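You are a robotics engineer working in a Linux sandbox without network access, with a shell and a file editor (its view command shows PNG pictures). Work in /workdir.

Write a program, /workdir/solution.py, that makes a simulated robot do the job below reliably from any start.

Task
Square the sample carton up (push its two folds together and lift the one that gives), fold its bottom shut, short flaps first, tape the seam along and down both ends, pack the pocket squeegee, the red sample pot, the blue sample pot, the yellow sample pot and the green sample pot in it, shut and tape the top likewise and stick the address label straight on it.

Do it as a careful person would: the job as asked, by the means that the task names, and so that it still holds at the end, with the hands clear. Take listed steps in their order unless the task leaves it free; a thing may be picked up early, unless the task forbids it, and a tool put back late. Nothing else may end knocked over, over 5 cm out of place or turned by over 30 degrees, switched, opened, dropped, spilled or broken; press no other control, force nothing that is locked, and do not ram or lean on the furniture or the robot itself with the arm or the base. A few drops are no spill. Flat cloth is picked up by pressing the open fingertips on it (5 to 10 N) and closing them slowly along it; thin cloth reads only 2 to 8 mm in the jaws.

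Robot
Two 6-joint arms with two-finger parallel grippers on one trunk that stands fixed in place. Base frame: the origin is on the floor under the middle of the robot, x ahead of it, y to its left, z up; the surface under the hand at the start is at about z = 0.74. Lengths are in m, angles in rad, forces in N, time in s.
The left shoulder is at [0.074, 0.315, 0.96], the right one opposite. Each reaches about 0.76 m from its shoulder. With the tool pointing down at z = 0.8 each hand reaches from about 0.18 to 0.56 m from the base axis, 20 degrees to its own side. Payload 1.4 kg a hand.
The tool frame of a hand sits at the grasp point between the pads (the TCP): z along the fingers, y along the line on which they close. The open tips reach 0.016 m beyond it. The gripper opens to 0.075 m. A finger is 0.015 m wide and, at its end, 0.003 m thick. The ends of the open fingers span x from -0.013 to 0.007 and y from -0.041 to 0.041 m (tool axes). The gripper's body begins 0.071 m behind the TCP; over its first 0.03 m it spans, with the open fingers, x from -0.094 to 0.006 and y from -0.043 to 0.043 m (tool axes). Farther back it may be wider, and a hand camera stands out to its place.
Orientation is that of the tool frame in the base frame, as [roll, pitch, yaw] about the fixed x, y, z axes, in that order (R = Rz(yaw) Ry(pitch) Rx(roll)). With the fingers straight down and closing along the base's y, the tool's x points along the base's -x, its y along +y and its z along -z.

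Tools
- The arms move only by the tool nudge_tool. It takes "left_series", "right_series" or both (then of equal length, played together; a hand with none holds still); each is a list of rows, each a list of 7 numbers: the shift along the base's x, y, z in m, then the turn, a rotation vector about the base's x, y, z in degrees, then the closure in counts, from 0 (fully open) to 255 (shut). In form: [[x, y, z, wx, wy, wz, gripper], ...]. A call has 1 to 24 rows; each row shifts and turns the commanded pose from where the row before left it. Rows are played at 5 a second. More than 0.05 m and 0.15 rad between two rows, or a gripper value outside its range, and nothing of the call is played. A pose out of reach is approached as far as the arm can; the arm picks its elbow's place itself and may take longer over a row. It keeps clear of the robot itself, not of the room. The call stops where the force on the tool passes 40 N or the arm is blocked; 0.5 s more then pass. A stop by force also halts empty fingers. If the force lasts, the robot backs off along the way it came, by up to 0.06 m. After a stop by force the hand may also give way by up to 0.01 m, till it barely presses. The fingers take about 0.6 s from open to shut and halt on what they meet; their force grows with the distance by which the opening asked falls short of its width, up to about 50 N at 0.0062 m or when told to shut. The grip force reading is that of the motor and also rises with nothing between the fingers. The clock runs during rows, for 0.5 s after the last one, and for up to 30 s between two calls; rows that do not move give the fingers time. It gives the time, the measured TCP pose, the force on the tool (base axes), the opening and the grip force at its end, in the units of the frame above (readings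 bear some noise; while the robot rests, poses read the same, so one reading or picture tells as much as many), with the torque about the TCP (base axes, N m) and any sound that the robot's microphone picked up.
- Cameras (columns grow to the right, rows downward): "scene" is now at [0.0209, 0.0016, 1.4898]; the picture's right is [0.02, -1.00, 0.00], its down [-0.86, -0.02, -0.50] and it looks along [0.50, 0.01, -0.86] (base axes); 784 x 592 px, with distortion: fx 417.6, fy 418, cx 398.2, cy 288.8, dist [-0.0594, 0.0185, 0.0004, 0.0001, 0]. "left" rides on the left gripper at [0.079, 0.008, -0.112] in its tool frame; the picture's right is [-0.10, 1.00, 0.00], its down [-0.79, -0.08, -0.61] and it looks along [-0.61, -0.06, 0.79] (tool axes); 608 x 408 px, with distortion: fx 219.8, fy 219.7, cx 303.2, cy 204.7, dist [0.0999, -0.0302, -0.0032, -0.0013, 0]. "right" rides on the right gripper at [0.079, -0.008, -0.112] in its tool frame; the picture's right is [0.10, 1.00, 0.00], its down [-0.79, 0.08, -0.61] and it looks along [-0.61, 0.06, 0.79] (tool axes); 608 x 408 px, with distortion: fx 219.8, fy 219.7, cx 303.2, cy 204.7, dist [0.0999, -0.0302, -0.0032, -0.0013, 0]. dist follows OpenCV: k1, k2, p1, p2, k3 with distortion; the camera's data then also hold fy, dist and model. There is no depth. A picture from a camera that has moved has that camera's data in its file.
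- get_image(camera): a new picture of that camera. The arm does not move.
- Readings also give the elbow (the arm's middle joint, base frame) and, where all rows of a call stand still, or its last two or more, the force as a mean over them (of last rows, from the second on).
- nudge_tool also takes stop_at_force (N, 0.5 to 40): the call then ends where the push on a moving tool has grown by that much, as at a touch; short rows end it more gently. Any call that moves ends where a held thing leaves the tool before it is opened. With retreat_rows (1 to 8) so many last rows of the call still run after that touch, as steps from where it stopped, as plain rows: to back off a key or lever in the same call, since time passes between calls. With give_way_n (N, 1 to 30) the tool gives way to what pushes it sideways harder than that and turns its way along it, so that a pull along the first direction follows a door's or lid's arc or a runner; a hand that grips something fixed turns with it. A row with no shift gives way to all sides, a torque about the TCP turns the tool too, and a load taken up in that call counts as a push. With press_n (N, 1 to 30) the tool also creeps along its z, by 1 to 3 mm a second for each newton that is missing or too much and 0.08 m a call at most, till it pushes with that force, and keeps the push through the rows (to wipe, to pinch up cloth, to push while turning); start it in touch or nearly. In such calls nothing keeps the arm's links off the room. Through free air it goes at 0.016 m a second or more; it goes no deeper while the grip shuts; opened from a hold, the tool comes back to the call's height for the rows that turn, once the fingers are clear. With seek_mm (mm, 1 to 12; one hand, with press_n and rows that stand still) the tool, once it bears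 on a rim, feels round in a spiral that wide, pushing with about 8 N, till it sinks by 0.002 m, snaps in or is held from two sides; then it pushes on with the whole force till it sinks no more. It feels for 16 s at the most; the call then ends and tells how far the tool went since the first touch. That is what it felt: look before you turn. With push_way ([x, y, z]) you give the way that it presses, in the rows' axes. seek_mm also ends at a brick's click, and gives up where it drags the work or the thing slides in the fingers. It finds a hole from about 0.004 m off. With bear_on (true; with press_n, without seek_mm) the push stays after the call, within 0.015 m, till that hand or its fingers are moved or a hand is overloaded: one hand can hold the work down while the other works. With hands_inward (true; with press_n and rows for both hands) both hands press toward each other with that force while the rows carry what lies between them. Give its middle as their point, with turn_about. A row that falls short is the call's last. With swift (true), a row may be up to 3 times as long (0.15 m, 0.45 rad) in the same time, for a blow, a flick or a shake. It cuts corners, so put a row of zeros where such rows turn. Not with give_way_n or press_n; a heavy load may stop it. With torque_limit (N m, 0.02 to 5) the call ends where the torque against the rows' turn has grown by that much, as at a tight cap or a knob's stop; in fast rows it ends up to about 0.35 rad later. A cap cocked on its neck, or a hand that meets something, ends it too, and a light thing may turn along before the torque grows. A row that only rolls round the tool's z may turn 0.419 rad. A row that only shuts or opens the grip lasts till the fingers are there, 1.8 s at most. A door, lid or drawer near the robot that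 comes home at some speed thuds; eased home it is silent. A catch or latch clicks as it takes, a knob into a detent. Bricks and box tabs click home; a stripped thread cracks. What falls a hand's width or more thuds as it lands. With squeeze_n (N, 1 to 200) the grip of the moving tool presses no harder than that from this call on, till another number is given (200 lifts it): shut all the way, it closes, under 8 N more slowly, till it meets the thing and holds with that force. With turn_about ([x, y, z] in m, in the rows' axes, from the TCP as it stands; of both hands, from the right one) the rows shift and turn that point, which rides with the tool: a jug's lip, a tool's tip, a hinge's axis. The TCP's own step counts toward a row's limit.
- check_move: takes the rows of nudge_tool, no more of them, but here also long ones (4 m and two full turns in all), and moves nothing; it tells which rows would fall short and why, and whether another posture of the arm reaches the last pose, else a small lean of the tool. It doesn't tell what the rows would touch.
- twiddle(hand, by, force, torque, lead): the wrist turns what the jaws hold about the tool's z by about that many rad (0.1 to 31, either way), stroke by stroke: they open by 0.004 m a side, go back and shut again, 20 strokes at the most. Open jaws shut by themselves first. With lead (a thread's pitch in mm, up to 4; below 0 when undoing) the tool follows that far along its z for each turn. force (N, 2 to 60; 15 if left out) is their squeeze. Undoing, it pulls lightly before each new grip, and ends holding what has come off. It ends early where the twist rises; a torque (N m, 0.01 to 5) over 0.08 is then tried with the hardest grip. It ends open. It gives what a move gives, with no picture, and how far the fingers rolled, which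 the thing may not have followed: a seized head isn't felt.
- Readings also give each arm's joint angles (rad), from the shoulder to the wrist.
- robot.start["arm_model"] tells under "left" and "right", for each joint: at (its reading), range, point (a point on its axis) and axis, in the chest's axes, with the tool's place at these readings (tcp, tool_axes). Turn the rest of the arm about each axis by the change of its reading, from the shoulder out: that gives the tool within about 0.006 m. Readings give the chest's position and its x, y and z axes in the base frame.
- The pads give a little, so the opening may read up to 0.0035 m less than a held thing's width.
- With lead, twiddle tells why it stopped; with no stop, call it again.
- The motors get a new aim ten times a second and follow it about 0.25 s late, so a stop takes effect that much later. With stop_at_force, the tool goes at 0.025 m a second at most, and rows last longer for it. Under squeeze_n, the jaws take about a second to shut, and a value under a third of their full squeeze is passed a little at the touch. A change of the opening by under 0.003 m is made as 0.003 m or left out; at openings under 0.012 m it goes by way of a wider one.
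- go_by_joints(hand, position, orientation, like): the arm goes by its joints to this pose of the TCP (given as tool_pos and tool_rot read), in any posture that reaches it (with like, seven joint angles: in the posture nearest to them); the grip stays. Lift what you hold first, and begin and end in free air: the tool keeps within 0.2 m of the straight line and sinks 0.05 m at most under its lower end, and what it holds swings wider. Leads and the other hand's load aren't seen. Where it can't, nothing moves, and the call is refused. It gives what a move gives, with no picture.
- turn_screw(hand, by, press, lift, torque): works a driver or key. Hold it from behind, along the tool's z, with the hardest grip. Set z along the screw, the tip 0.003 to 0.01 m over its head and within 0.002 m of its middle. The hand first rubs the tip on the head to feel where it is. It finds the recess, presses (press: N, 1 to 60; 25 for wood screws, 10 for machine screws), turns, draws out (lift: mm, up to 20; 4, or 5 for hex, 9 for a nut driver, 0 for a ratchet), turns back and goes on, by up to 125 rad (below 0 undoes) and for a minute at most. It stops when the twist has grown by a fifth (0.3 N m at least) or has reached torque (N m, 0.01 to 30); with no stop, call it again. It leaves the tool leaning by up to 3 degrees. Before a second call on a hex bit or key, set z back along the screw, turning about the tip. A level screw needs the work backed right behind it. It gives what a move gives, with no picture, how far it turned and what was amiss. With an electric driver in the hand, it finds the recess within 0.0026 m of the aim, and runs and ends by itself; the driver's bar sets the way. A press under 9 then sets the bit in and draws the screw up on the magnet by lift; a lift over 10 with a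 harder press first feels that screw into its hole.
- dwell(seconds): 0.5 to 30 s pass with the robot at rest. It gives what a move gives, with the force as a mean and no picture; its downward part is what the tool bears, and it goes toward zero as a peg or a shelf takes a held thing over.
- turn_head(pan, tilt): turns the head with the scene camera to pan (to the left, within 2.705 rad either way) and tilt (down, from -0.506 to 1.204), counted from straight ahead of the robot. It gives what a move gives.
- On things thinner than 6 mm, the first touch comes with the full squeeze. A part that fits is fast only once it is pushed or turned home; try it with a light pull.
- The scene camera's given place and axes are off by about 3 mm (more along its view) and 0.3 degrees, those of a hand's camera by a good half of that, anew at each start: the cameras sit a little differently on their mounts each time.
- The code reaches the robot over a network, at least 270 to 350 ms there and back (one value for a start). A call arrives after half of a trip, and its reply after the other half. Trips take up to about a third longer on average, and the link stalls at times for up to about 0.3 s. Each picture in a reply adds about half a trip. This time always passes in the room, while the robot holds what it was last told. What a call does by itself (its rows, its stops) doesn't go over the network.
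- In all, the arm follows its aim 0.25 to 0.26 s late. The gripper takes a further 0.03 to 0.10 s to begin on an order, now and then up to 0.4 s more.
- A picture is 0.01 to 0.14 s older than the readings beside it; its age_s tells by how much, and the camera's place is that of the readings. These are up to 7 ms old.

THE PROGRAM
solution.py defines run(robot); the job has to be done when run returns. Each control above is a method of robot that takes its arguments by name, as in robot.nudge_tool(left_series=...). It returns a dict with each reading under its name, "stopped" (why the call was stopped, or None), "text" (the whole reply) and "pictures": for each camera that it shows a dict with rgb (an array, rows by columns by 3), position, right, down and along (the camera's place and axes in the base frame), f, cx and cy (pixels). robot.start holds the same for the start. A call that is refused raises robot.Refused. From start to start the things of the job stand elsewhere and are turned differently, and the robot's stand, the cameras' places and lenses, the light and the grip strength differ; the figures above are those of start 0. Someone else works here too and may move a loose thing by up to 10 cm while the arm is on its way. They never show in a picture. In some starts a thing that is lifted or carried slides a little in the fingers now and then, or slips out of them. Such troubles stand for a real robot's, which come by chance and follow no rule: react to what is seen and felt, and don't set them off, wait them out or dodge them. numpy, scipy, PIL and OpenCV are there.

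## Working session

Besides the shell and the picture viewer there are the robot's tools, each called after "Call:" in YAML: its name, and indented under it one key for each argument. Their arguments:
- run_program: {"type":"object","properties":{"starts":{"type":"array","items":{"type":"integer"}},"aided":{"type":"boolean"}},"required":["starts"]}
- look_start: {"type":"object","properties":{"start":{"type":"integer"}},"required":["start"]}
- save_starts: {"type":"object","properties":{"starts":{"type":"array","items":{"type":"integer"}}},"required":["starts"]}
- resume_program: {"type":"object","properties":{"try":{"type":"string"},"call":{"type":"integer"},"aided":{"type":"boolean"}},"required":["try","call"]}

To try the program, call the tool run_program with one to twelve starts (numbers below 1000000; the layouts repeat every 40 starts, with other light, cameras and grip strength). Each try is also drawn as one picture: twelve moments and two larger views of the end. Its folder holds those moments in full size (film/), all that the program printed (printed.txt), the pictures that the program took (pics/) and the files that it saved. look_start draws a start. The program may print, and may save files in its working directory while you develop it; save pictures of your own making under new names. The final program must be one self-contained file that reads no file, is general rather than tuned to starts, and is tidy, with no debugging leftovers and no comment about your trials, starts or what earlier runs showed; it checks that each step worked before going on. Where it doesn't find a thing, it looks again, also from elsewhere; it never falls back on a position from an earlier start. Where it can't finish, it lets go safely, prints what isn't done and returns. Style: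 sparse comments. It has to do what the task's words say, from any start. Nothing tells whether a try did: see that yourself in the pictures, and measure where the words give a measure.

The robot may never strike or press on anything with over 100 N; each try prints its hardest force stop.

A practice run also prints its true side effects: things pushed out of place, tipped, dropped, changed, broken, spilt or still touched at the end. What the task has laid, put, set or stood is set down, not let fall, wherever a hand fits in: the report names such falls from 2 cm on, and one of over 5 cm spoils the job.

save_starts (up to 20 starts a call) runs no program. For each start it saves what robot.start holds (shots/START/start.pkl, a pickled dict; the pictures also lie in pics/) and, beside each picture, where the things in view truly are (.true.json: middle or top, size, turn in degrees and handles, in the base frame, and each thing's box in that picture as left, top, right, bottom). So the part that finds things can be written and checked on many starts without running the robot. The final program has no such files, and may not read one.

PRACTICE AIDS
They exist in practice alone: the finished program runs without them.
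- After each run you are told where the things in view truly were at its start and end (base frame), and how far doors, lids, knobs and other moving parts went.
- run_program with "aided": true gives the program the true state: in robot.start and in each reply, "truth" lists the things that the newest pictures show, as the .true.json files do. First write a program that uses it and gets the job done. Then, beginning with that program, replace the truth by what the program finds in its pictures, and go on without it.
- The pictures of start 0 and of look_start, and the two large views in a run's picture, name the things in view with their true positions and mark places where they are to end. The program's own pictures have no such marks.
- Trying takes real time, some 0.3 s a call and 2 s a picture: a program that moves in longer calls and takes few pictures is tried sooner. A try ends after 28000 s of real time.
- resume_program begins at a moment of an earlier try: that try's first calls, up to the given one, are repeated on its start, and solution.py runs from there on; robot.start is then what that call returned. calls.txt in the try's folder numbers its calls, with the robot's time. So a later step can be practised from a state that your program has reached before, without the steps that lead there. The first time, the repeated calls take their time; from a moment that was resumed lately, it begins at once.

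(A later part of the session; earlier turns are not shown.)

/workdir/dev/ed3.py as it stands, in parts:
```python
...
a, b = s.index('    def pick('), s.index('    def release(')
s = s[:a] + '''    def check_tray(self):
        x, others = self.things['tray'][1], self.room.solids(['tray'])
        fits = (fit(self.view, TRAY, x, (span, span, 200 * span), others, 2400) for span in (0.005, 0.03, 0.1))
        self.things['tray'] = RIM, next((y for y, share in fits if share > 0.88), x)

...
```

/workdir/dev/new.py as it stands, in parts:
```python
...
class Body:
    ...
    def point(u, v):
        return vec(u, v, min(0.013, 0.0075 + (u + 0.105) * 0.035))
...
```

View /workdir/pics/around.png

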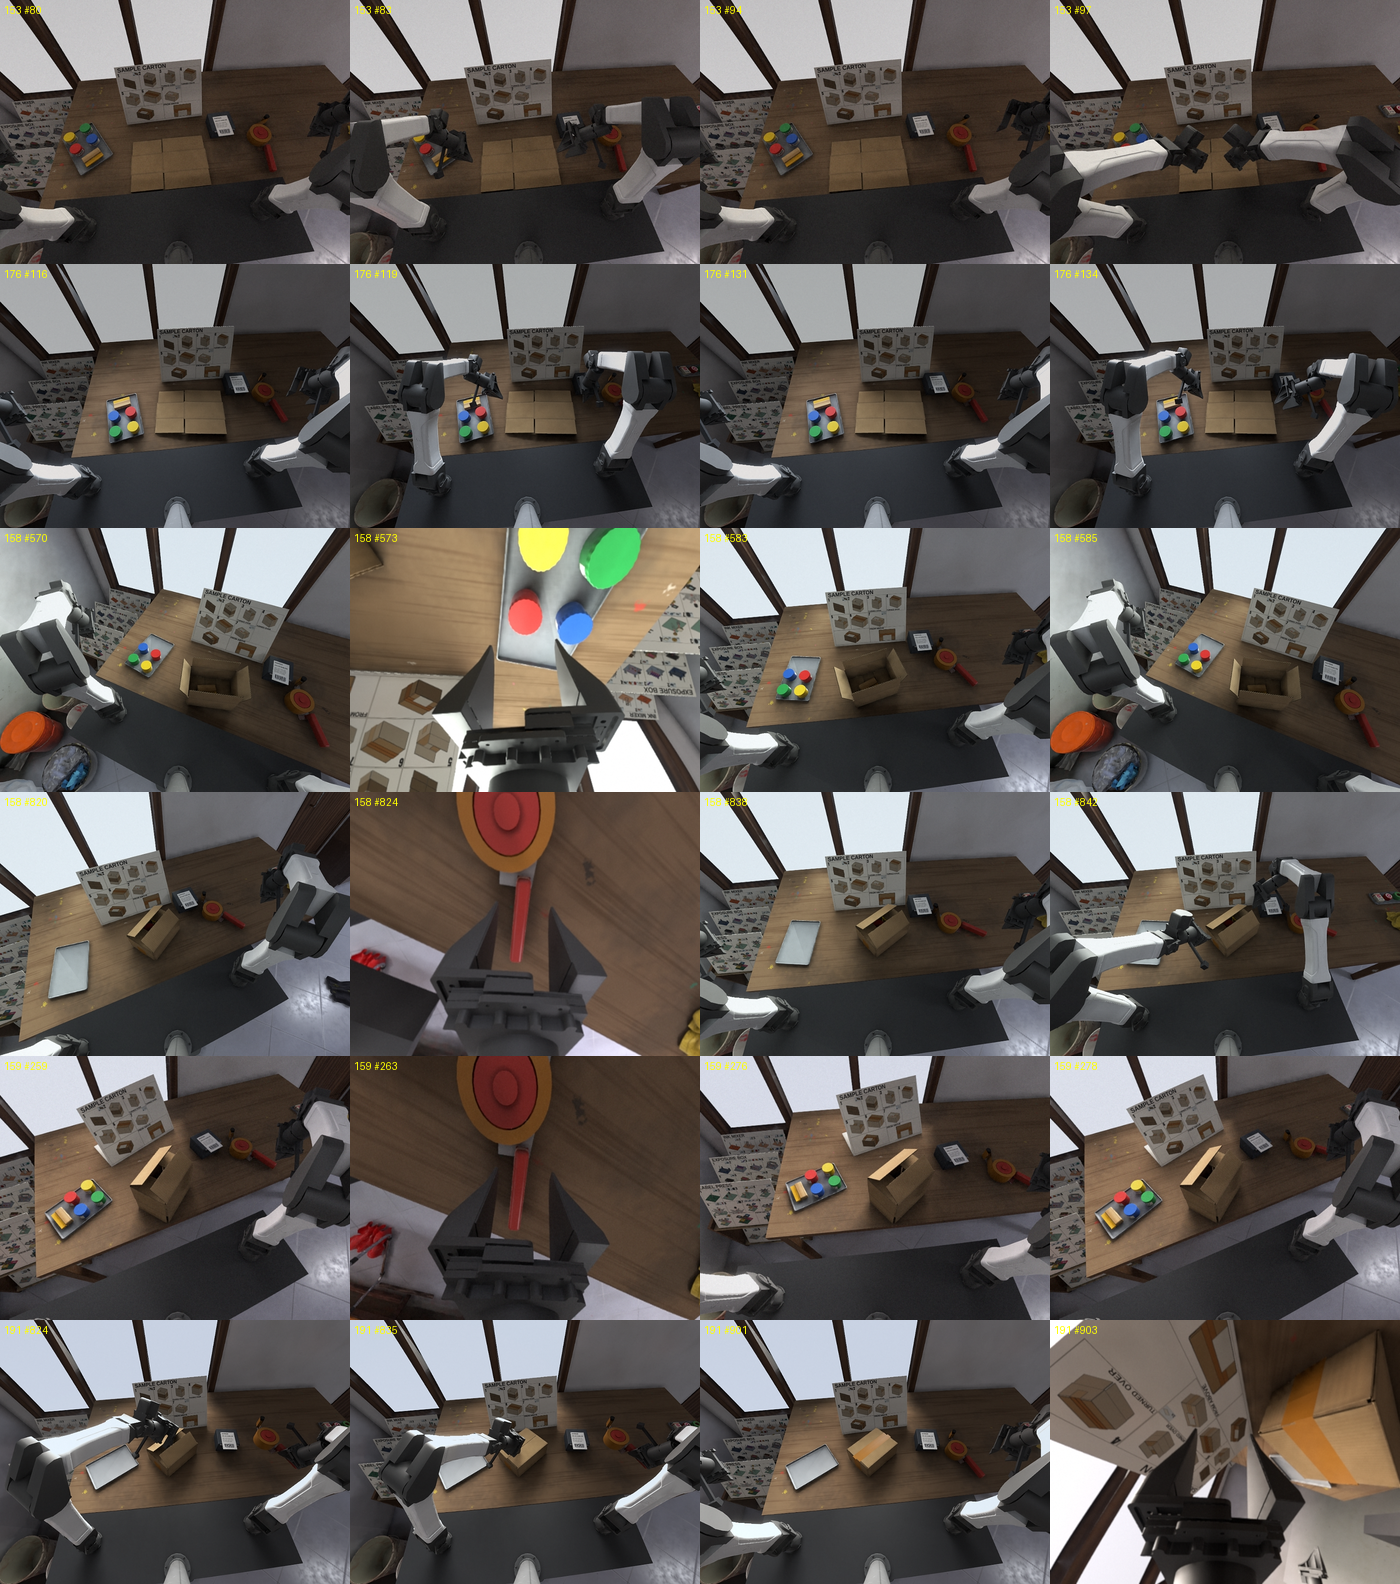

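```bash
cd /workdir/dev; cat room.py; grep -n "    def \|^class " job.py
```

```text
def beads(a, b, radius, count):
    return np.c_[np.linspace(a, b, count), np.full(count, radius)]


def finger_beads():
    z = np.linspace(0.0145, -0.068, 9)
    thick = np.interp(z, (-0.05, -0.012, 0.016), (0.022, 0.006, 0.003))
    back = np.interp(z, (-0.068, -0.038, -0.009, 0.016), (-0.075, -0.056, -0.033, -0.013))
    return np.concatenate([beads((0.007 - t / 2, t / 2, z), (x + t / 2, t / 2, z), t / 2, 4) for z, t, x in zip(z, thick, back)])


FINGER = finger_beads()
PALM = np.concatenate([*(beads((-0.009, y, -0.086), (-0.079, y, -0.086), 0.016, 4) for y in (-0.028, 0, 0.028)),
                       beads((-0.044, 0, -0.115), (-0.044, 0, -0.166), 0.032, 3),
                       beads((-0.01, 0, -0.135), (0.07, 0, -0.122), 0.007, 6), [(0.083, 0, -0.117, 0.019)]])
FOREARM = np.c_[np.linspace((0, 0, 0.01), (0.225, 0, 0.06), 8), (0.066, 0.07, 0.07, 0.068, 0.062, 0.054, 0.046, 0.04)]
NOTHING = np.zeros((0, 4))
TIP = vec(-0.003, 0, 0.016)
TRUNK = [(vec(0.02, 0, 0.77), np.eye(3), vec(0.148, 0.43, 0.102), 0.0), (vec(0, 0, 1.2), np.eye(3), vec(0.05, 0.05, 0.32), 0.05),
         *((vec(0.06, y, 0.92), np.eye(3), vec(0.068, 0.068, 0.07), 0.068) for y in (-0.3, 0.3))]


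def carried(balls, p, R):
    return np.c_[p + balls[:, :3] @ R.T, balls[:, 3]]


def arm_beads(h, pose, width=0.0, load=NOTHING):
    """Balls (x, y, z, radius) that cover the load and the fingers, and those that cover the rest of the arm."""
    finger = FINGER + vec(0, width / 2, 0, 0)
    q = ik(h, *pose[:2])[0]
    _, _, P, axes = chain(h, q)
    wrist = P[4] + np.outer((0, 0.5, 0, 0), P[3] - P[4]) + np.outer((0, 0, 0.037, 0.075), SIDE[h] * axes[4])
    links = np.r_[np.c_[np.r_[wrist, P[1] + np.outer((0.55, 0.75), P[2] - P[1])], np.full(6, 0.04)],
                  carried(FOREARM, P[2], _rz(-SIDE[h] * q[0]) @ _ry(q[1] + q[2] - PI / 2))]
    return carried(np.r_[load, finger, finger * vec(1, -1, 1, 1)], *pose[:2]), np.r_[carried(PALM, *pose[:2]), links]


class Blocks:
    """Boxes (middle, axes, half sizes, rounding about their z) to keep clear of."""

    def __init__(self, blocks):
        self.middle, self.R, self.half, self.rounding = map(np.array, zip(*blocks))

    def clearance(self, balls):
        d, r = abs((balls[:, :3] - self.middle[:, None]) @ self.R) - self.half[:, None], self.rounding[:, None]

        def outside(a, b):
            return np.hypot(np.maximum(a, 0), np.maximum(b, 0)) + np.minimum(np.maximum(a, b), 0)
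        return (outside(outside(d[..., 0] + r, d[..., 1] + r) - r, d[..., 2]) - balls[:, 3]).min()


def between(a, b):
    return (cdist(a[:, :3], b[:, :3]) - a[:, None, 3] - b[None, :, 3]).min()


def standing_at(x):
    return vec(x[0], x[1], TABLE), rot(Z, x[2])


class Room:
    """What stands where, and how the arms get about in between."""

    def __init__(self, body):
        self.body, self.things, self.known = body, {}, {}
        self.edge = self.left_edge = 0.0
        self.held, self.unknown_below = dict.fromkeys(SIDE, NOTHING), TABLE + 0.09
        self.poster, self.trunk = [], Blocks(TRUNK)

    def add_poster(self, ends):
        u = unit(vec(*ends[1] - ends[0], 0))
        R = frame(rot(u, 15) @ Z, u)
        half = vec(max(np.linalg.norm(ends[1] - ends[0]) / 2, 0.21), 0.02, 0.145)
        self.poster = [(vec(*ends.mean(0), TABLE) + R @ vec(0, -0.02, 0.14), R, half, 0.0)]

    def solids(self, skip=()):
        for name, (shape, x) in self.things.items():
            if self.known.get(name, (None,))[0] is not x:
                self.known[name] = x, shape.blocks(x)
        return [block for name in self.things if name not in skip for block in self.known[name][1]]

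    def blocks(self, skip=()):
        return TRUNK + self.poster + self.solids(skip)

    def judge(self, h, skip=(), width=0.0, load=NOTHING, more=(), apart=False):
        """A function that tells how much room, in m, a pose leaves; 0.1 rad to a joint's limit counts as 0.01 m."""
        blocks = Blocks(self.blocks(skip) + list(more))
        other = OTHER[h]
        beside = np.concatenate(arm_beads(other, self.body.pose(other), self.body.width(other), self.held[other]))

        def room(pose):
            tips, arm = arm_beads(h, pose, width, load)
            balls = np.r_[tips, arm]
            return min(0.1 * self.body.margin(h, pose), blocks.clearance(balls), (arm[:, 2] - arm[:, 3]).min() - TABLE,
                       between(balls, beside) if apart else 1.0)
        return room

    def spare(self, stations, widths=(0.0, 0.0), loads=(NOTHING, NOTHING)):
        """The least room that the left and the right hand have, beside the carton, at these stations."""
        blocks, least = Blocks(self.blocks(['carton'])), 1.0
        for station in stations:
            arms = []
            for h, pose in station.items():
                tips, arm = arm_beads(h, pose, widths[h == 'right'], loads[h == 'right'])
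                arms.append(np.r_[tips, arm])
                least = min(least, 0.1 * self.body.margin(h, pose), blocks.clearance(arms[-1]), (arm[:, 2] - arm[:, 3]).min() - TABLE)
                if len(pose) > 2 and self.trunk.clearance(arm) < 0.02 + 0.004 * np.linalg.norm(pose[2][:3]):
                    least = min(least, self.trunk.clearance(arm_beads(h, self.body.command(h, pose))[1]) + 0.008)
            if len(arms) == 2:
                gap = between(*arms)
                least = min(least, gap + 0.004, 2.5 * gap - 0.008)
        return least

    def route(self, h, goal):
        """Poses through free air to the goal, straight in the joints or by a detour."""
        cal, width = self.body.cal[h], max(self.body.width(h), self.body.opening(h))
        berths = [(middle, R, half + 0.014, rounding + 0.014) for middle, R, half, rounding in self.solids()]
        unknown = vec(0.6, 0, self.unknown_below - 0.1), np.eye(3), vec(1, 1, 0.1), 0.0
        room = self.judge(h, self.things, width, self.held[h], [*berths, unknown], apart=True)
        ends = self.body.aim(h), goal
        q0, q1 = (np.clip(cal.joints(*pose[:2])[0], Q_MIN + 0.07, Q_MAX - 0.07) for pose in ends)
        tight = [room(pose) for pose in ends]
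        rng, detours = np.random.default_rng(0), []
        for _ in range(150):
            shares = np.sort(rng.uniform(0, 1, rng.integers(1, 3))).round(rng.integers(0, 2))
            raised = vec(0, -0.25, -0.1, 0.1, 0, 0) + vec(0.25, 0.2, 0.25, 0.35, 0.25, 0.2) * rng.normal(size=(len(shares), 6))
            detours.append([q0, *np.clip(q0 + shares[:, None] * (q1 - q0) + raised * rng.uniform(0.3, 1.5), Q_MIN + vec(0.25, 0.25, 0.6, 0.25, 0.25, 0.25), Q_MAX - 0.25), q1])
        best = -1.0, None
        for way in [[q0, q1]] + sorted(detours, key=lambda w: np.linalg.norm(np.diff(w, axis=0), axis=1).sum()):
            stations = np.concatenate([np.linspace(a, b, int(abs(b - a).max() / 0.085) + 2)[1:] for a, b in zip(way, way[1:])])
            worst = 1.0
            for q in rng.permutation(stations):
                need = min(0.015, *(t + 0.03 * np.linalg.norm(q - e) for t, e in zip(tight, (q0, q1))))
                worst = min(worst, room(cal.true(*chain(h, q)[:2])) - need)
                if worst < best[0]:
                    break
            if worst > best[0]:
                best = worst, stations
            if worst > -0.003:
                break
        return [cal.true(*chain(h, q)[:2]) for q in best[1][:-1]] + [goal], best[0]

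    def travel(self, **goals):
        """Takes the hands through free air, together if their ways stay apart."""
        self.body.relax(*goals)
        for h in self.body.astray & set(goals):
            self.body.anchor(h)
        ways = {h: self.route(h, goal) for h, goal in goals.items()}
        if len(ways) == 2:
            n = max(len(way) for way, _ in ways.values())
            even = {h: way + way[-1:] * (n - len(way)) for h, (way, _) in ways.items()}
            gaps = [between(*(np.concatenate(arm_beads(h, even[h][k], self.body.width(h), self.held[h])) for h in SIDE)) for k in range(n)]
            if min(gaps) > min(0.03, gaps[0] - 0.003, gaps[-1] - 0.003) and min(spare for _, spare in ways.values()) > -0.01:
                return self.body.move(**even, step=0.049, turn=0.148)
            for h in sorted(ways, key=lambda h: -ways[h][1]):
                self.travel(**{h: goals[h]})
        else:
            self.body.move(**{h: way for h, (way, _) in ways.items()}, step=0.049, turn=0.148)


def climb(worth, start, scale, rounds=150, enough=np.inf):
    """The numbers near start that are worth the most."""
    rng, best = np.random.default_rng(0), vec(*start)
    most = worth(best)
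    for size in np.geomspace(1.0, 0.06, rounds):
        if most > enough:
            break
        trial = best + size * vec(*scale) * rng.normal(size=len(best)) * (rng.random(len(best)) < 0.75)
        value = worth(trial)
        if value > most:
            best, most = trial, value
    return best


def eased(room, pose, pivot, shift=0.0, enough=0.012):
    """The pose, turned about a point of the tool and shifted sideways as little as gives it enough room."""
    point = pose[0] + pose[1] @ pivot

    def bent(d):
        R = expm(0.15 * d[:3]) @ pose[1]
        return point + shift * vec(d[3], d[4], 0) - R @ pivot, R
    return bent(climb(lambda d: min(room(bent(d)), enough) - 0.0006 * np.linalg.norm(d), np.zeros(5), np.ones(5), 130, enough - 1e-4))


def way_up(room, pose, height, pivot=TIP, step=0.028):
    """Poses that lead up from this one, bent as far as the reach and the things around ask."""
    way, count = [pose[:2]], int(np.ceil(height / step))
    for k in range(count):
        way.append(eased(room, shifted(way[-1], height / count * Z), pivot, 0.005, min(0.014, room(pose) + 0.003 * (k + 1))))
    return way
12:class Bench:
15:    def __init__(self, robot):
25:    def carton(self):
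29:    def roll(self):
32:    def expect(self, spot=None, roll=None, walls=None, short=None, long=None):
39:    def rim(self, x):
42:    def top(self, x):
45:    def look(self, pan=PANS[0]):
52:    def park(self, *hands):
57:    def head_views(self, h):
62:    def hand_views(self, h):
68:    def views(self, h, by_hand):
73:    def spot(self, view, name):
74:        def misleading(point):
86:    def credit(self, name, x):
92:    def search(self, h, *names, also=(), by_hand=False):
96:        def settle(name, least):
110:    def calibrate(self):
132:    def take_stock(self):
148:    def locate(self, pan, walls=0.0, short=0.0, long=0.0, former=None):
157:        def likely(shape, guess):
173:    def see_carton(self, **free):
185:    def in_place(self):
191:    def ways_up(self, station, height, skip=()):
194:    def descend(self, ways):
200:    def rise(self, height, *hands, skip=()):
204:    def begin(self, station, height, need=None, usual=None, **openings):
220:    def finish(self, height, **free):
225:    def standing_room(self, roll, x, pressed=True):
229:    def clamp_room(self, roll, *spots, askew=False):
239:    def arrange(self, need, usual, pressed=True):
243:        def worth(spot, clamped=upright):
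264:    def sliding_way(self, x, spot):
266:        def leg(a, b):
269:        def room(way):
275:    def slide(self, spot):
286:    def take(self, stance, need=None, usual=None):
289:        def station(x):
297:    def clamp_force(self):
300:    def convey(self, stations, **pace):
309:    def put(self, spot, roll, stance, **free):
316:    def carry(self, goal):
318:        def hold(*spots):
331:    def swivel(self):
335:        def station(x, pitch, gap=0.02, push=0.0, lift=0.0):
338:        def worth(spot):
352:    def rolling_room(self, x, stance=(66, 0)):
356:    def roll_over(self):
360:        def station(spot, share, force=0.0):
365:        def worth(spot):
405:class Folder(Bench):
408:    def scoop_slope(self, x):
410:        def room(slope):
414:    def post(self, x):
416:        def room(post):
421:    def squaring_room(self, x):
426:    def expect_walls(self, angle):
429:    def open_tube(self):
433:        def station(x, gap=0.008, along=0.27, height=0.018):
454:    def raise_walls(self):
471:    def rock(self, angle, seconds):
475:        def station(x):
478:        def lead(angles):
499:    def square_up(self, within=1.8):
521:    def turn_bottom_up(self):
526:    def stand_upright(self):
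530:    def splay_long(self):
534:        def station(x, angle, moment=0.0):
545:    def fold_short(self):
548:        def station(x, share, first=-25, pushing=1.0):
566:    def gun_room(self, top, way, left, opening):
569:    def ending_room(self, top):
574:        def room(outer):
579:    def taping_room(self, x):
583:    def steadying(self):
587:    def folding_room(self, x):
593:    def crease(self, h, first, station):
604:    def fold_far(self):
608:        def station(x):
627:    def fold_near(self):
644:    def fold_long(self):
654:    def close_look(self, h, name, confirmed):
663:    def hover(self, h, name, grasp, opening):
689:    def lift_gun(self, grasp):
705:    def leave_gun(self, x):
708:    def lay_gun(self, x, pose):
718:    def wrist_turn(self, x):
722:    def gun_at_hand(self):
725:    def shift_gun(self, goal):
727:        def hold(x, pitch, lean):
730:        def worth(x, pitch, lean):
734:        def grasp(x):
744:    def has_gun(self):
749:    def take_gun(self):
754:        def grasp(x):
762:    def return_gun(self):
769:    def straighten_gun(self):
775:    def hold_seam(self):
785:        def brace(push):
791:    def glide(self, top, *way):
797:    def roll_tape(self, top, *way):
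806:    def start_tape(self, top, brace):
824:    def lay_tape(self, top, outer, hold):
828:        def along(*places):
840:    def end_tape(self, top, outer, hold):
844:        def press(depth, force):
857:    def cut_tape(self, top, force):
870:    def leave_corner(self):
878:    def end_views(self, h, top):
890:    def is_taped(self):
895:    def tape(self):
```

```bash
cd /workdir/dev; sed -n 1,110p poses.py; sed -n '/def command/,$p' arms.py
```

```text
FORWARD = {0: 0.126, 90: 0.0785, 180: 0.0528}
ROLLER, ROLLER_RADIUS = vec(0.139, -0.049, 0), 0.012
WALL, PAD_EDGE = HALF_L + 0.002 + ROLLER_RADIUS, vec(0.007, 0, 0.016)
GRIP_AT, GRIP = vec(-0.055, -0.017, -0.006), rot(Y, -15) @ DOWN @ rot(Z, 180)
GUN_BEADS = np.r_[beads((-0.143, -0.017, 0), (-0.03, -0.017, 0), 0.016, 7), [(0.128, -0.04, 0, 0.027), (0.09, -0.02, 0, 0.027)],
                  np.c_[HUB + ring_edges(0.03)[:, 0], np.full(8, 0.029)]]
RIM = Shape([((s * 0.083, 0, 0.006), (0.003, 0.125, 0.006)) for s in (-1, 1)] + [((0, s * 0.123, 0.006), (0.085, 0.003, 0.006)) for s in (-1, 1)])
FULL_TRAY = Shape([((0, 0, -0.1), (0.086, 0.126, 0.112))])
BERTH = Shape([((0, 0.026, 0.037), (0.062, 0.061, 0.039)), ((0, 0, 0.075), (0.044, 0.063, 0.006))])
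WELL = Shape([((s * 0.1245, 0, 0.09), (0.02, 0.115, 0.09)) for s in (-1, 1)] + [((0, s * 0.0945, 0.09), (0.145, 0.02, 0.09)) for s in (-1, 1)])
POT_BEADS = np.c_[np.concatenate([ring_edges(0.024).reshape(-1, 3)[::3] + z * Z for z in (0.007, 0.043)]), np.full(32, 0.003)]
SQUEEGEE_BEADS = np.concatenate([beads((-0.042, y, z), (0.042, y, z), 0.003, 7) for y in (-0.024, 0, 0.024) for z in (0.007, 0.023)])


def held_by(pose, balls):
    """Balls in the axes of a tool."""
    return np.c_[(balls[:, :3] - pose[0]) @ pose[1], balls[:, 3]]


def outline(roll, x):
    """Balls spread over the carton's walls and flaps."""
    grid = np.array([(a, b, 0) for a in np.linspace(-1, 1, 6) for b in (-1, 1)])
    points = np.concatenate([middle + grid * half @ R.T for middle, R, half, _ in Carton(roll).blocks(x)])
    return np.c_[points, np.full(len(points), 0.003)]


def axes_of(x, height=0.0):
    """The carton's middle at a height over the table, its long axis (to the right) and its short one (away)."""
    o, C = standing_at(x)
    return o + height * Z, C[:, 0], C[:, 1]


def leaning(toward, deg, camera):
    """Tool axes for fingers that point down while the hand leans toward a level direction."""
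    a = np.radians(deg)
    return frame(-unit(toward) * np.sin(a) - Z * np.cos(a), camera)


def touch(point, R, force=(0, 0, 0), tip=TIP):
    return pressing((point - R @ tip, R), force, point)


def homeward(h, point):
    return vec(0.06 - point[0], 0.3 * SIDE[h] - point[1], 0)


def dragging(h, x, before, force=0.0, height=0.0):
    """A closed hand on the flat carton, leaning sideways, where the fingertips grip best."""
    point, last = (o - 0.1 * SIDE[h] * u for o, u, _ in (axes_of(y, 0.012 + height) for y in (x, before)))
    home, ahead = homeward(h, point), (point - last) / (np.linalg.norm(point - last) + 0.002)
    R = leaning(home, np.interp(np.linalg.norm(home), (0.25, 0.65), (15, 48)), SIDE[h] * cross(home, Z))
    return touch(point, R, force * (0.3 * ahead - Z))


def tube(x, along, across, height):
    """A point given from the middle of the wall on which the carton lies."""
    o, u, w = axes_of(x, height)
    return o + (along - 0.075 * np.cos(np.radians(x[3]))) * u + across * w


def sheared(x, angle):
    return np.r_[tube(x, 0.075 * np.cos(np.radians(angle)), 0, 0)[:2], x[2], angle, x[4:]]


def backstop(x, post, lean, height=-0.003, gap=0.0, force=0.0):
    """The closed left hand on the table against the left fold. Its post is a place along the fold and a pitch."""
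    (_, u, w), (across, pitch) = axes_of(x), post
    point = tube(x, -0.107 - gap, across, height + 0.00015 * pitch)
    return touch(point, rot(u, pitch) @ leaning(-u, lean, -w), force * (0.3 * u - 0.45 * Z))


def scooping(x, along, height, slope):
    """The open right hand's lower fingertip at the flat carton's right fold."""
    _, u, w = axes_of(x)
    R = leaning(u, 90 - slope, -w)
    return touch(tube(x, along, -0.032, height), R, tip=TIP - np.sign(R[2, 1]) * 0.0405 * Y)


def squeezing(x, post, length, force=0.0):
    """The lifted right fold between the open fingers, at that distance from the left fold."""
    fold = vec(-0.105, 0) + length * rot(Z, 20)[:2, 0]
    point = tube(x, fold[0], 0, fold[1])
    return pressing(scooping(x, *fold - 0.087 * rot(Z, 35)[:2, 0], 35), force * unit(tube(x, -0.105, post[0], 0) - point), point)


def shearing(x, post, angle, force=0.0, gap=0.0):
    """Upright closed fingers that push the right fold toward the left one, with the walls at that angle."""
    _, u, w = axes_of(x)
    a, across = np.radians(angle), post[0] - 0.01
    fold = tube(x, 0.105 + 0.152 * np.cos(a), across, 0.004 + 0.152 * np.sin(a))
    inward = unit(tube(x, -0.105, across, 0) - fold)
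    point, below = fold - gap * inward, min(np.interp(angle, (30, 70), (0.018, 0.008)), fold[2] - TABLE - 0.02)
    return pressing((point + 0.009 * u - below * Z, frame(-Z, -w)), force * inward, point)


def on_tube(x, angle, down=0.0, over=0.0, height=0.0):
    """The closed right hand on the upper wall, pushing down the side walls, which stand at that angle, and across them."""
    _, u, w = axes_of(x)
    up = rot(w, -angle) @ u
    return touch(tube(x, 0.065, -0.01, 0.005 + height) + 0.152 * up, leaning(u, 38, -w), over * cross(up, w) - down * up)


def clamp(x, height, stance, force=0.0, gap=0.0, weight=0.0):
    """Both closed hands on the middles of the end walls. The stance is a pitch and a turn, for both or for each."""
    c, u, w = axes_of(x, height)
    return {h: touch(c - SIDE[h] * (HALF_L + gap) * u, rot(Z, turn) @ rot(u, pitch) @ leaning(-SIDE[h] * u, 42, -w),
                     force * SIDE[h] * u + weight / 2 * Z)
            for h, (pitch, turn) in zip(SIDE, np.broadcast_to(stance, (2, 2)))}
    def command(self, h, pose):
        """The pose to ask for, so that the arm gets to this one under its load and its push."""
        q = self.cal[h].joints(*pose[:2])[0]
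        q = q + self.bend(h, q, pose[2]) + self.trim[h]
        return chain(h, np.clip(q, Q_MIN + vec(0.06, 0.06, 0.27, 0.06, 0.06, 0.06), Q_MAX - 0.06))[:2]

    def move(self, left=None, right=None, step=0.04, turn=0.12, rest=0, **options):
        """Takes each hand through its poses; lists of equal length are played in step."""
        ways = {h: w if isinstance(w, list) else [w] for h, w in (('left', left), ('right', right)) if w is not None}
        legs = max(len(w) for w in ways.values())
        ways = {h: [self.goal[h]] + [s if len(s) > 2 else pressing(s) for s in w + [w[-1]] * (legs - len(w))]
                for h, w in ways.items()}
        stations = {h: [] for h in ways}
        for i in range(legs):
            n = 1
            for h, w in ways.items():
                (p0, R0), (p1, R1) = (stations[h] or [self.sent[h]])[-1], self.command(h, w[i + 1])
                n = max(n, int(np.ceil(max(np.linalg.norm(p1 - p0) / step, np.linalg.norm(logm(R1 @ R0.T)) / turn) - 0.01)))
            for h, w in ways.items():
                stations[h] += [self.command(h, blend(w[i], w[i + 1], (k + 1) / n)) for k in range(n)]
        for h, w in ways.items():
            stations[h] += [stations[h][-1]] * rest
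            self.goal[h] = w[-1]
        self.play(stations, **options)

    def through(self, stations, **options):
        self.move(**{h: [s[h] for s in stations] for h in stations[0]}, **options)

    def wait(self, seconds):
        count = int(np.ceil(seconds / 30))
        for _ in range(count):
            self.call('dwell', seconds=max(0.5, seconds / count))

    def rows(self, h, way):
        """The rows that lead through commanded poses, and the pose after each."""
        rows, poses, (p, R) = [], [], self.sent[h]
        for p1, R1 in way:
            d, w = p1 - p, logm(R1 @ R.T)
            cut = min(1.0, 0.049 / (np.linalg.norm(d) + 1e-9), 0.148 / (np.linalg.norm(w) + 1e-9))
            rows.append([round(float(v), 6) for v in (*(d * cut), *np.degrees(w * cut), self.grip[h])])
            p, R = p + d * cut, expm(w * cut) @ R
            poses.append((p, R))
        return rows, poses

    def play(self, stations, **options):
        done, lost, total = 0, 0.0, len(next(iter(stations.values())))
        size = int(np.ceil(total / np.ceil(total / 24)))
        while done < total:
            parts = {h: self.rows(h, way[done:done + size]) for h, way in stations.items()}
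            reply = self.call('nudge_tool', **{h + '_series': rows for h, (rows, _) in parts.items()}, **options)
            short = re.findall(r'(\w+) hand out of reach.*?\(row (\d+).*?short by ([\d.]+) m and ([\d.]+) rad', reply['text'])
            count = min([size, total - done] + [int(row) for _, row, _, _ in short])
            done += count
            lost += sum(float(shift) + 0.1 * float(turn) + 0.001 for _, _, shift, turn in short)
            self.sent.update({h: poses[count - 1] for h, (_, poses) in parts.items()})
            strayed = list(stations) if reply['stopped'] else [h for h, *_ in short]
            self.astray.update(SIDE if reply['stopped'] else strayed)
            if reply['stopped'] or lost > 0.013:
                for h in stations:
                    self.rebase(h, self.reading(h) if h in strayed else self.sent[h])
                raise Halted('an arm was stopped' if reply['stopped'] else 'a pose is out of reach')

    def settle(self, *hands, tries=2, within=0.0015):
        """Trims the command until the readings meet the goal; for hands that touch nothing."""
        for _ in range(tries):
            off = {}
            for h in hands:
                (p, R), (p1, R1) = self.aim(h), self.pose(h)
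                if np.linalg.norm(p - p1) > within or np.linalg.norm(logm(R @ R1.T)) > 10 * within:
                    error = self.cal[h].joints(p, R)[0] - self.cal[h].joints(p1, R1)[0]
                    self.trim[h] = self.trim[h] + np.clip(error, -0.5 / self.STIFFNESS - 0.01, 0.5 / self.STIFFNESS + 0.01)
                    off[h] = self.goal[h]
            if not off:
                return
            self.move(**off)

    def correct(self, h, limit, yielding):
        """Bends the joints further by what they lag; a yielding hand may lag along its push."""
        (p, R, push), now = self.goal[h], self.pose(h)
        if yielding and np.linalg.norm(push[:3]) > 0.1:
            n = unit(push[:3])
            lever = np.cross(push[:3], push[3:]) / (push[:3] @ push[:3])
            p = p + n * (n @ (now[0] + now[1] @ R.T @ lever - p - lever))
        q = self.cal[h].joints(p, R)[0]
        trim = self.trim[h] + 0.8 * (q - self.cal[h].joints(*now)[0])
        self.trim[h] = trim * min(1.0, limit / (np.linalg.norm(self.extra(h, trim)) + 1e-9))

    def extra(self, h, trim=None):
        """The force at the TCP that a trim of the joints amounts to."""
        p, _, points, axes = chain(h, self.cal[h].joints(*self.aim(h))[0])
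        weight = 1 / np.sqrt(self.STIFFNESS)
        torque = self.STIFFNESS * (self.trim[h] if trim is None else trim)
        return np.linalg.lstsq(np.cross(axes, p - points) * weight[:, None], torque * weight, rcond=None)[0]

    def follow(self, poses, limit=15, yielding=(), **options):
        """Goes through poses (by hand) one at a time and makes up for the lag after each."""
        for pose in poses:
            self.move(**pose, **options)
            for h in pose:
                self.correct(h, limit, h in yielding)

    def relax(self, *hands):
        for h in hands:
            self.trim[h] = np.zeros(6)

    def let_up(self, *hands):
        """Takes the push off the hands where they stand."""
        self.relax(*hands)
        self.move(**{h: self.pose(h) for h in hands}, step=0.012)

    def jaws(self, rows=4, left=None, right=None, **options):
        """Sets the openings, in m."""
        hands = {h: w for h, w in (('left', left), ('right', right)) if w is not None}
        for h, w in hands.items():
            self.grip[h] = float(np.clip(round(255 * (1 - w / 0.075)), 0, 255))
        self.play({h: [self.sent[h]] * rows for h in hands}, **options)
```

```bash
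cd /workdir/dev; sed -n '185,285p;405,520p' job.py; sed -n '/def withdraw/,/def steps/p' pack.py; grep -n "BERTH\|FEEDER" *.py | grep -v "^final\|^dbg_\|^new\|^cand" | head -12
```

```text
    def in_place(self):
        pan, before = self.seen
        view = self.look(pan)
        view.backdrop = before.backdrop
        return still_there(before, view, *self.things['carton']) > 0.45

    def ways_up(self, station, height, skip=()):
        return {h: way_up(self.room.judge(h, skip, self.body.opening(h), self.room.held[h]), pose, height) for h, pose in station.items()}

    def descend(self, ways):
        self.body.move(**{h: way[-2::-1] for h, way in ways.items()}, step=0.025)
        if max(self.body.lag(h)[2] for h in ways) > 0.014:
            raise Trouble('a hand came down on something')
        self.body.settle(*ways)

    def rise(self, height, *hands, skip=()):
        self.body.relax(*hands)
        self.body.move(**{h: way[1:] for h, way in self.ways_up({h: self.body.aim(h) for h in hands}, height, skip).items()}, step=0.03)

    def begin(self, station, height, need=None, usual=None, **openings):
        """Brings the hands down to their first station at the carton, which is first put where the step has room."""
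        for _ in range(4):
            if need:
                self.arrange(need, usual)
            poses = station(self.carton)
            self.body.jaws(rows=1, **{h: openings.get(h, 0) for h in poses})
            ways = self.ways_up(poses, height)
            self.room.travel(**{h: way[-1] for h, way in ways.items()})
            if self.in_place():
                self.descend(ways)
                return self.carton
            self.park(*ways)
            self.see_carton()
        raise Trouble('the carton does not stay in its place')

    def finish(self, height, **free):
        self.rise(height, *SIDE)
        self.park()
        return self.see_carton(**free)

    def standing_room(self, roll, x, pressed=True):
        gap = Blocks(self.room.blocks(['carton']) + FULL_TRAY.blocks(self.things['tray'][1])).clearance(outline(roll, x))
        return min(gap, 3 * gap - 0.012, 0.5 * (x[0] - self.room.edge - (0.095 if roll % 180 and pressed else 0.05)))

    def clamp_room(self, roll, *spots, askew=False):
        """The room that both hands have on the carton at these spots, and their best stances."""
        best = dict.fromkeys(SIDE, (-1.0, (0, 0)))
        for turn, pitch, h in product((0, -8, 8, -16, 16) if askew else (0,), (30, 45, 15, 58, 0, -15, 70), SIDE):
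            if best[h][0] < (0.004 if turn else 0.012):
                room = self.room.spare([{h: clamp(x, MIDDLE[roll], (pitch, turn), 0, 0.018)[h]} for x in spots])
                best[h] = max(best[h], (room - 0.0003 * abs(turn), (pitch, turn)))
        rooms, stances = zip(*best.values())
        return min(rooms), stances

    def arrange(self, need, usual, pressed=True):
        """Puts the carton where a step has the room that it needs, near its usual spot."""
        upright = self.carton[3] > 45

        def worth(spot, clamped=upright):
            x = np.r_[spot, self.carton[3:]]
            room = min(self.standing_room(self.roll, x, pressed), 0.012)
            room = room - 0.1 if room < -0.01 else min(room, need(x), self.clamp_room(self.roll, x)[0] if clamped else 1.0)
            return room - 0.0007 * (((spot - usual) / vec(0.08, 0.08, 12)) ** 2).sum()
        if worth(self.carton[:3], False) > 0.008:
            return
        best = aim = best_spot(worth, usual)
        play = vec(0.006, 0.006, 2.5)
        for slack in (0.004, 0.006, 0.008):
            now = worth(self.carton[:3], False)
            if now > worth(best) - slack or (upright or now > 0) and (abs(self.carton[:3] - best) < play).all():
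                return
            if not upright:
                self.slide(aim)
                aim = best + np.clip(aim - self.carton[:3], -play, play)
            elif self.clamp_room(self.roll, self.carton, askew=True)[0] > -0.008:
                self.carry(best)
            elif self.roll % 180:
                self.swivel()

    def sliding_way(self, x, spot):
        """Spots that lead the flat carton past the things beside it."""
        def leg(a, b):
            return np.linspace(a, b, int(max(np.linalg.norm((b - a)[:2]) / 0.02, abs(b - a)[2] / 8)) + 2)

        def room(way):
            rooms = [min(0.02, self.standing_room(0, np.r_[y, self.carton[3:]])) for y in way]
            return min(rooms) + 0.2 * np.mean(rooms) - 0.0002 * len(way)
        halfways = (x + (spot - x) * shares for shares in product((0, 0.5, 1), repeat=3))
        return max((np.r_[leg(x, halfway), leg(halfway, spot)[1:]] for halfway in halfways), key=room)

    def slide(self, spot):
        body = self.body
        x = self.begin(lambda x: {h: dragging(h, x, x, 0, 0.015) for h in SIDE}, 0.08)[:3]
        body.move(**{h: [dragging(h, x, x, force) for force in (0, 6)] for h in SIDE}, step=0.008)
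        off = {h: (body.pose(h)[0] - body.aim(h)[0]) * vec(1, 1, 0) for h in SIDE}
        way = [*self.sliding_way(x, spot), spot, spot]
        body.follow([{h: shifted(dragging(h, b, a, 6), off[h]) for h in SIDE} for a, b in zip(way, way[1:])], limit=5, yielding=SIDE, step=0.012)
        body.let_up(*SIDE)
        self.expect(spot)
        self.finish(0.07)

class Folder(Bench):
    """Squares the carton, folds its flaps and tapes them."""

    def scoop_slope(self, x):
        """The room for the right hand at the flat carton's fold, and its best slope."""
        def room(slope):
            return self.room.spare([{'right': scooping(x, along, 0, slope)} for along in (0.268, 0.238)], (0, 0.075))
        return roomiest(room, (36, 45))

    def post(self, x):
        """The room for both hands in raising the walls, and the left one's best post."""
        def room(post):
            return self.room.spare([{'left': backstop(x, post, lean, 0, 0.01), 'right': shearing(x, post, angle, 5, 0.01)}
                                    for lean, angle in ((32, 15), (48, 60), (54, 120))])
        return roomiest(room, ((-0.015, 0), (0.025, 0), (0.025, 16)))

    def squaring_room(self, x):
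        room, post = self.post(x)
        return min(room, self.scoop_slope(x)[0], self.room.spare([{'right': squeezing(x, post, 0.37)}], (0, 0.075)),
                   self.standing_room(0, sheared(x, 30)), self.clamp_room(0, sheared(x, 90))[0])

    def expect_walls(self, angle):
        self.expect(sheared(self.carton, angle)[:3], walls=angle)

    def open_tube(self):
        """Lifts the right fold and pushes it toward the left one until the walls part."""
        body, spans = self.body, []

        def station(x, gap=0.008, along=0.27, height=0.018):
            return {'left': backstop(x, self.post(x)[1], 30, height if gap else -0.003, gap),
                    'right': scooping(x, along, height, self.scoop_slope(x)[1])}
        x = self.begin(station, 0.08, self.squaring_room, (0.38, -0.12, -95), right=0.075)
        post = self.post(x)[1]
        scoop = (0.005, 0.266, -0.003), (0, 0.25, -0.003), (0, 0.236, 0.002), (0, 0.225, 0.03)
        body.through([station(x, *under) for under in scoop], step=0.006)
        body.move(right=squeezing(x, post, 0.37), step=0.006)
        for force in (6, 11, 16, 20, 24, 27, 30):
            body.move(left=backstop(x, post, 30, force=force), right=squeezing(x, post, 0.363 - 0.0003 * force, force), step=0.006, rest=2)
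            spans.append(np.linalg.norm(body.pose('right')[0] - body.pose('left')[0]))
            if spans[0] - spans[-1] > 0.008:
                break
        body.wait(3)
        _, u, _ = axes_of(x)
        body.move(right=[shifted(body.pose('right'), d) for d in (0.03 * u - 0.02 * Z, 0.085 * u - 0.03 * Z, 0.1 * u)], step=0.012)
        body.let_up('left')
        body.move(left=shifted(body.aim('left'), 0.008 * (Z - u)), step=0.01)
        self.expect(walls=14)
        self.finish(0.08, walls=12)

    def raise_walls(self):
        """Pushes the right fold up and over toward the left one."""
        body, post = self.body, self.post(self.carton)[1]
        x = self.begin(lambda x: {'left': backstop(x, post, 48, 0.018, 0.008), 'right': shearing(x, post, x[3], 0, 0.02)}, 0.08)
        body.move(left=[backstop(x, post, 48, 0.004, -0.002), backstop(x, post, 48, gap=-0.002)], right=shearing(x, post, x[3]), step=0.006)
        first = max(x[3] + 3, 35)
        body.move(right=[shearing(x, post, a, np.interp(a, (10, 35), (6, 4))) for a in (x[3], *np.linspace(x[3] + 3, first, 6))], step=0.008)
        body.follow([{'right': shearing(x, post, a, 4)} for a in np.arange(first + 8, 110, 9)], limit=9, step=0.01)
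        body.move(left=backstop(x, post, 54, gap=-0.002), step=0.006)
        body.follow([{'right': shearing(x, post, a, 4)} for a in (115, 123, 123)], limit=9, step=0.01)
        body.wait(30)
        body.relax('right')
        body.move(right=[shearing(x, post, a, 2 * (a > 95)) for a in range(114, 60, -7)] + [shearing(x, post, 63, 0, 0.02)], step=0.012)
        body.move(left=backstop(x, post, 48, 0.005, 0.012), step=0.01)
        self.expect_walls(68)
        self.finish(0.08, walls=16)

    def rock(self, angle, seconds):
        """Leads the upper wall over, so that the creases are bent to that angle for a while."""
        body, braced, post = self.body, self.carton[3] < 78, self.post(self.carton)[1]

        def station(x):
            return {'right': on_tube(x, x[3], height=0.015), **({'left': backstop(x, post, 48, 0.018, 0.008)} if braced else {})}

        def lead(angles):
            for a in angles:
                body.follow([{'right': on_tube(x, a, np.interp(a, (90, 135), (12, 9)), 0.08 * (a - x[3]))}], limit=6, yielding=['right'], step=0.01)
                if a < 100 and body.lag('right')[2] < -0.012:
                    raise Trouble('the hand slipped on the upper wall')
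        x = self.begin(station, 0.05)
        if braced:
            body.move(left=[backstop(x, post, 48, 0.004, -0.002), backstop(x, post, 48, gap=-0.002)], step=0.006)
        body.move(right=[on_tube(x, x[3], force) for force in (0, 12)], step=0.008)
        if braced:
            lead(np.arange(x[3] + 5, 101, 6))
            body.move(left=[backstop(x, post, 48, 0.004, 0.02), backstop(x, post, 60, 0.06, 0.07)], step=0.015)
            self.park('left')
        first = 98 if braced else x[3]
        lead([*np.linspace(first, angle, int(abs(angle - first) / 7) + 2)[1:], angle])
        body.wait(seconds)
        body.relax('right')
        body.move(right=[on_tube(x, a, 8 * (1 - share), 0.08 * (angle - x[3]) * (1 - share)) for a, share in zip(np.linspace(angle, 91, 6), np.linspace(0, 1, 6))], step=0.01)
        self.expect_walls(88)
        return self.finish(0.06, walls=16)[3]

    def square_up(self, within=1.8):
        seconds, back, gain, least, standing, self.loose = 20, 90, 1.2, 74, 88, {'walls': 16}
        for _ in range(10):
            if self.carton[3] > standing:
                self.arrange(self.rolling_room, ROLLING)
            angle = self.carton[3]
            if abs(angle - 90.4) < within:
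                return
            if angle < 5:
                self.expect(walls=2)
                self.open_tube()
            elif angle < least:
                self.raise_walls()
                least = 55
            elif angle < 90:
                self.rock(137, seconds)
                seconds, back, gain, standing = 30, 90, gain * (0.55 if back < 90 else 1), 79
            else:
                back -= gain * (angle - 90)
                self.rock(back, 0.5)
        raise Trouble('the carton does not stay square')

    def withdraw(self):
        """Parks the hands; if one cannot get there, the robot is left to find the way."""
        for last_resort, h in product((False, True), SIDE):
            try:
                self.park(h)
            except Halted:
                if last_resort:
                    self.body.anchor(h, PARK[h])

    def let_go(self, for_good):
        """Takes the hands off the work and lays down what they hold."""
        busy = [h for h in SIDE if self.body.pose(h)[0][2] < PARK[h][0][2] - 0.02 or self.body.goal[h][2].any()]
        lift = [lambda: self.body.let_up(*busy), lambda: self.rise(0.08, *busy)]
        unload = [self.lay_down] + [self.return_label] * for_good
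        for action in lift * bool(busy) + unload + [self.withdraw, self.lay_down, self.park]:
            try:
                action()
            except (Trouble, self.body.robot.Refused):
                continue

    def attempt(self, step):
        """Does a step, if need be anew from where the things then stand."""
        self.loose = {}
        for tries_left in (3, 2, 1, 0):
            try:
                if tries_left < 3 and self.seen:
                    self.lay_down()
                    self.see_carton(**self.loose)
                return step()
            except (Trouble, self.body.robot.Refused):
                self.let_go(not tries_left)
                if not tries_left:
                    raise

    def steps(self):
c1.py:12:        for name,shape in [(c+' sample pot',POT) for c in ('red','green')]+[('pocket squeegee',SQUEEGEE),('address label',FEEDER),('red tape gun',GUN)]:
ed11.py:54:sub('find.py',"""            fits.append(fit(view, FEEDER, (*middle, (turn + 90 * (size[0] > size[1])) % 180 - 180), (0.012, 0.012, 6), count=500))
ed11.py:57:                fits.append(fit(view, FEEDER, (*middle - missing / 2 * rot(Z, turn)[:2, 1], turn), (span, span, 6), count=500))
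f24.py:5:for view,xs in ((v,[F[0][0],fit(v,FEEDER,(.484,-.4,-90),(.006,.006,3))[0]]),(w,[F[0][0],fit(w,FEEDER,F[0][0],(.02,.02,6),count=2400)[0]])):
f24.py:7:    print(x,fit(view,FEEDER,x,(.001,.001,.5))[1],explained(view,FEEDER,x,[]))
f24.py:10:    P=FEEDER.points(x[None])[0]; S=in_sight(view,P,FEEDER.blocks(x))
find.py:105:FEEDER = Shape([((0, 0.026, 0.037), (0.06, 0.059, 0.037)), ((0, 0, 0.075), (0.038, 0.057, 0.0003))])
find.py:322:                fits.append(fit(view, FEEDER, (*middle - missing / 2 * rot(Z, turn)[:2, 1], turn), (span, span, 6), count=500))
g7.py:4:SH={**SHAPES,'feeder':FEEDER}
job.py:3:SHAPES = {'tray': RIM, 'feeder': BERTH, 'gun': GUN, 'squeegee': SQUEEGEE, **dict.fromkeys(POTS, POT)}
p1.py:10:    j.things['squeegee']=SQUEEGEE,q; j.things['feeder']=BERTH,L
pack.py:235:        room = self.room.judge('right', ['feeder', 'carton'], 0.03, more=[FEEDER.blocks(x)[0], *more])
```

```bash
cd /workdir/dev; python3 - <<'E'
from PIL import Image, ImageDraw
L=[('114_start153','096'),('114_start153','099'),('114_start153','111'),('114_start176','139'),('114_start176','142'),('114_start176','155')]
S=Image.new('RGB',(1380,800))
for i,(d,n) in enumerate(L):
    im=Image.open(f'/workdir/runs/{d}/pics/{n}_scene.png').convert('RGB')
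    box=(370,230,600,430) if '153' in d else (400,200,630,400)
    im=im.crop(box).resize((460,400),Image.LANCZOS).point(lambda v:int(255*(v/255)**0.6))
    ImageDraw.Draw(im).text((4,4),d+' '+n,fill='yellow'); S.paste(im,(i%3*460,i//3*400))
S.save('/workdir/pics/b.png')
E
cat dbg.py | head -70
```

```text
import pickle, time, os, sys, traceback
np.set_printoptions(precision=4, suppress=True, linewidth=200)
LOG = open('log.txt', 'w')
SEEN = .6
RESUME, STOP, T0 = None, 99, time.time()


def log(*a):
    print(*a, file=LOG, flush=True)


class Counted:
    def __init__(self, robot, n=0):
        self._r, self.n, self.start, self.Refused = robot, n, robot.start, robot.Refused
        self.truth = {t['name']: t for t in robot.start.get('truth') or []}
        self.fresh = []

    def __getattr__(self, name):
        f = getattr(self._r, name)

        def g(**kw):
            r = f(**kw)
            self.n += 1
            if r.get('truth'):
                self.fresh = [t['name'] for t in r['truth']]
                self.truth.update({t['name']: t for t in r['truth']})
            if name != 'get_image':
                extra = [l[:150] for l in r['text'].split('\n') if not l.startswith(('time_s', 'left_', 'right_', 'chest', 'head pan', 'left joints', 'right joints', 'stops so far', 'heard: rip'))]
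                if any(extra):
                    log(f'  #{self.n} {name}', extra)
                TRACE.write(f'#{self.n} {name} {sys._getframe(2).f_code.co_name} {callers()} {state(JOB.body, r)} {"RIP" * ("rip" in r["text"].split())}\n'); TRACE.flush()
            return r
        return g


TRACE = open('trace.txt', 'w')


def callers():
    f, out = sys._getframe(2), []
    while f:
        if isinstance(f.f_locals.get('self'), Bench) and not f.f_code.co_name.startswith(('_', '<')): out.append(f.f_code.co_name)
        f = f.f_back
    return '<'.join(out[:3])


def state(b, r):
    b.last, s = r if 'left_tool_pos' in r else b.last, ''
    for h in SIDE:
        (p, R), (p0, R0) = b.pose(h), b.aim(h)
        if np.linalg.norm(p0 - PARK[h][0]) > .01:
            s += f' | {h[0]} {(p * 1000).round().astype(int)} lag {((p - p0) * 1000).round().astype(int)} {np.degrees(np.linalg.norm(logm(R @ R0.T))):.0f}d F {np.array(b.last[h + "_force"]).round().astype(int)} w{b.width(h) * 1000:.0f}'
    return f't={b.last["time_s"]:.0f}' + s


def _wrap(owner, name, after):
    f = owner[name] if isinstance(owner, dict) else getattr(owner, name)

    def _g(*a, **k):
        r = f(*a, **k)
        after(r, *a, **k)
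        return r
    owner.__setitem__(name, _g) if isinstance(owner, dict) else setattr(owner, name, _g)


def _saved(v, b, camera='scene'):
    v.n = n = b.robot.n; b.robot.view = v
    v.truth = {k: b.robot.truth[k] for k in b.robot.fresh}
```

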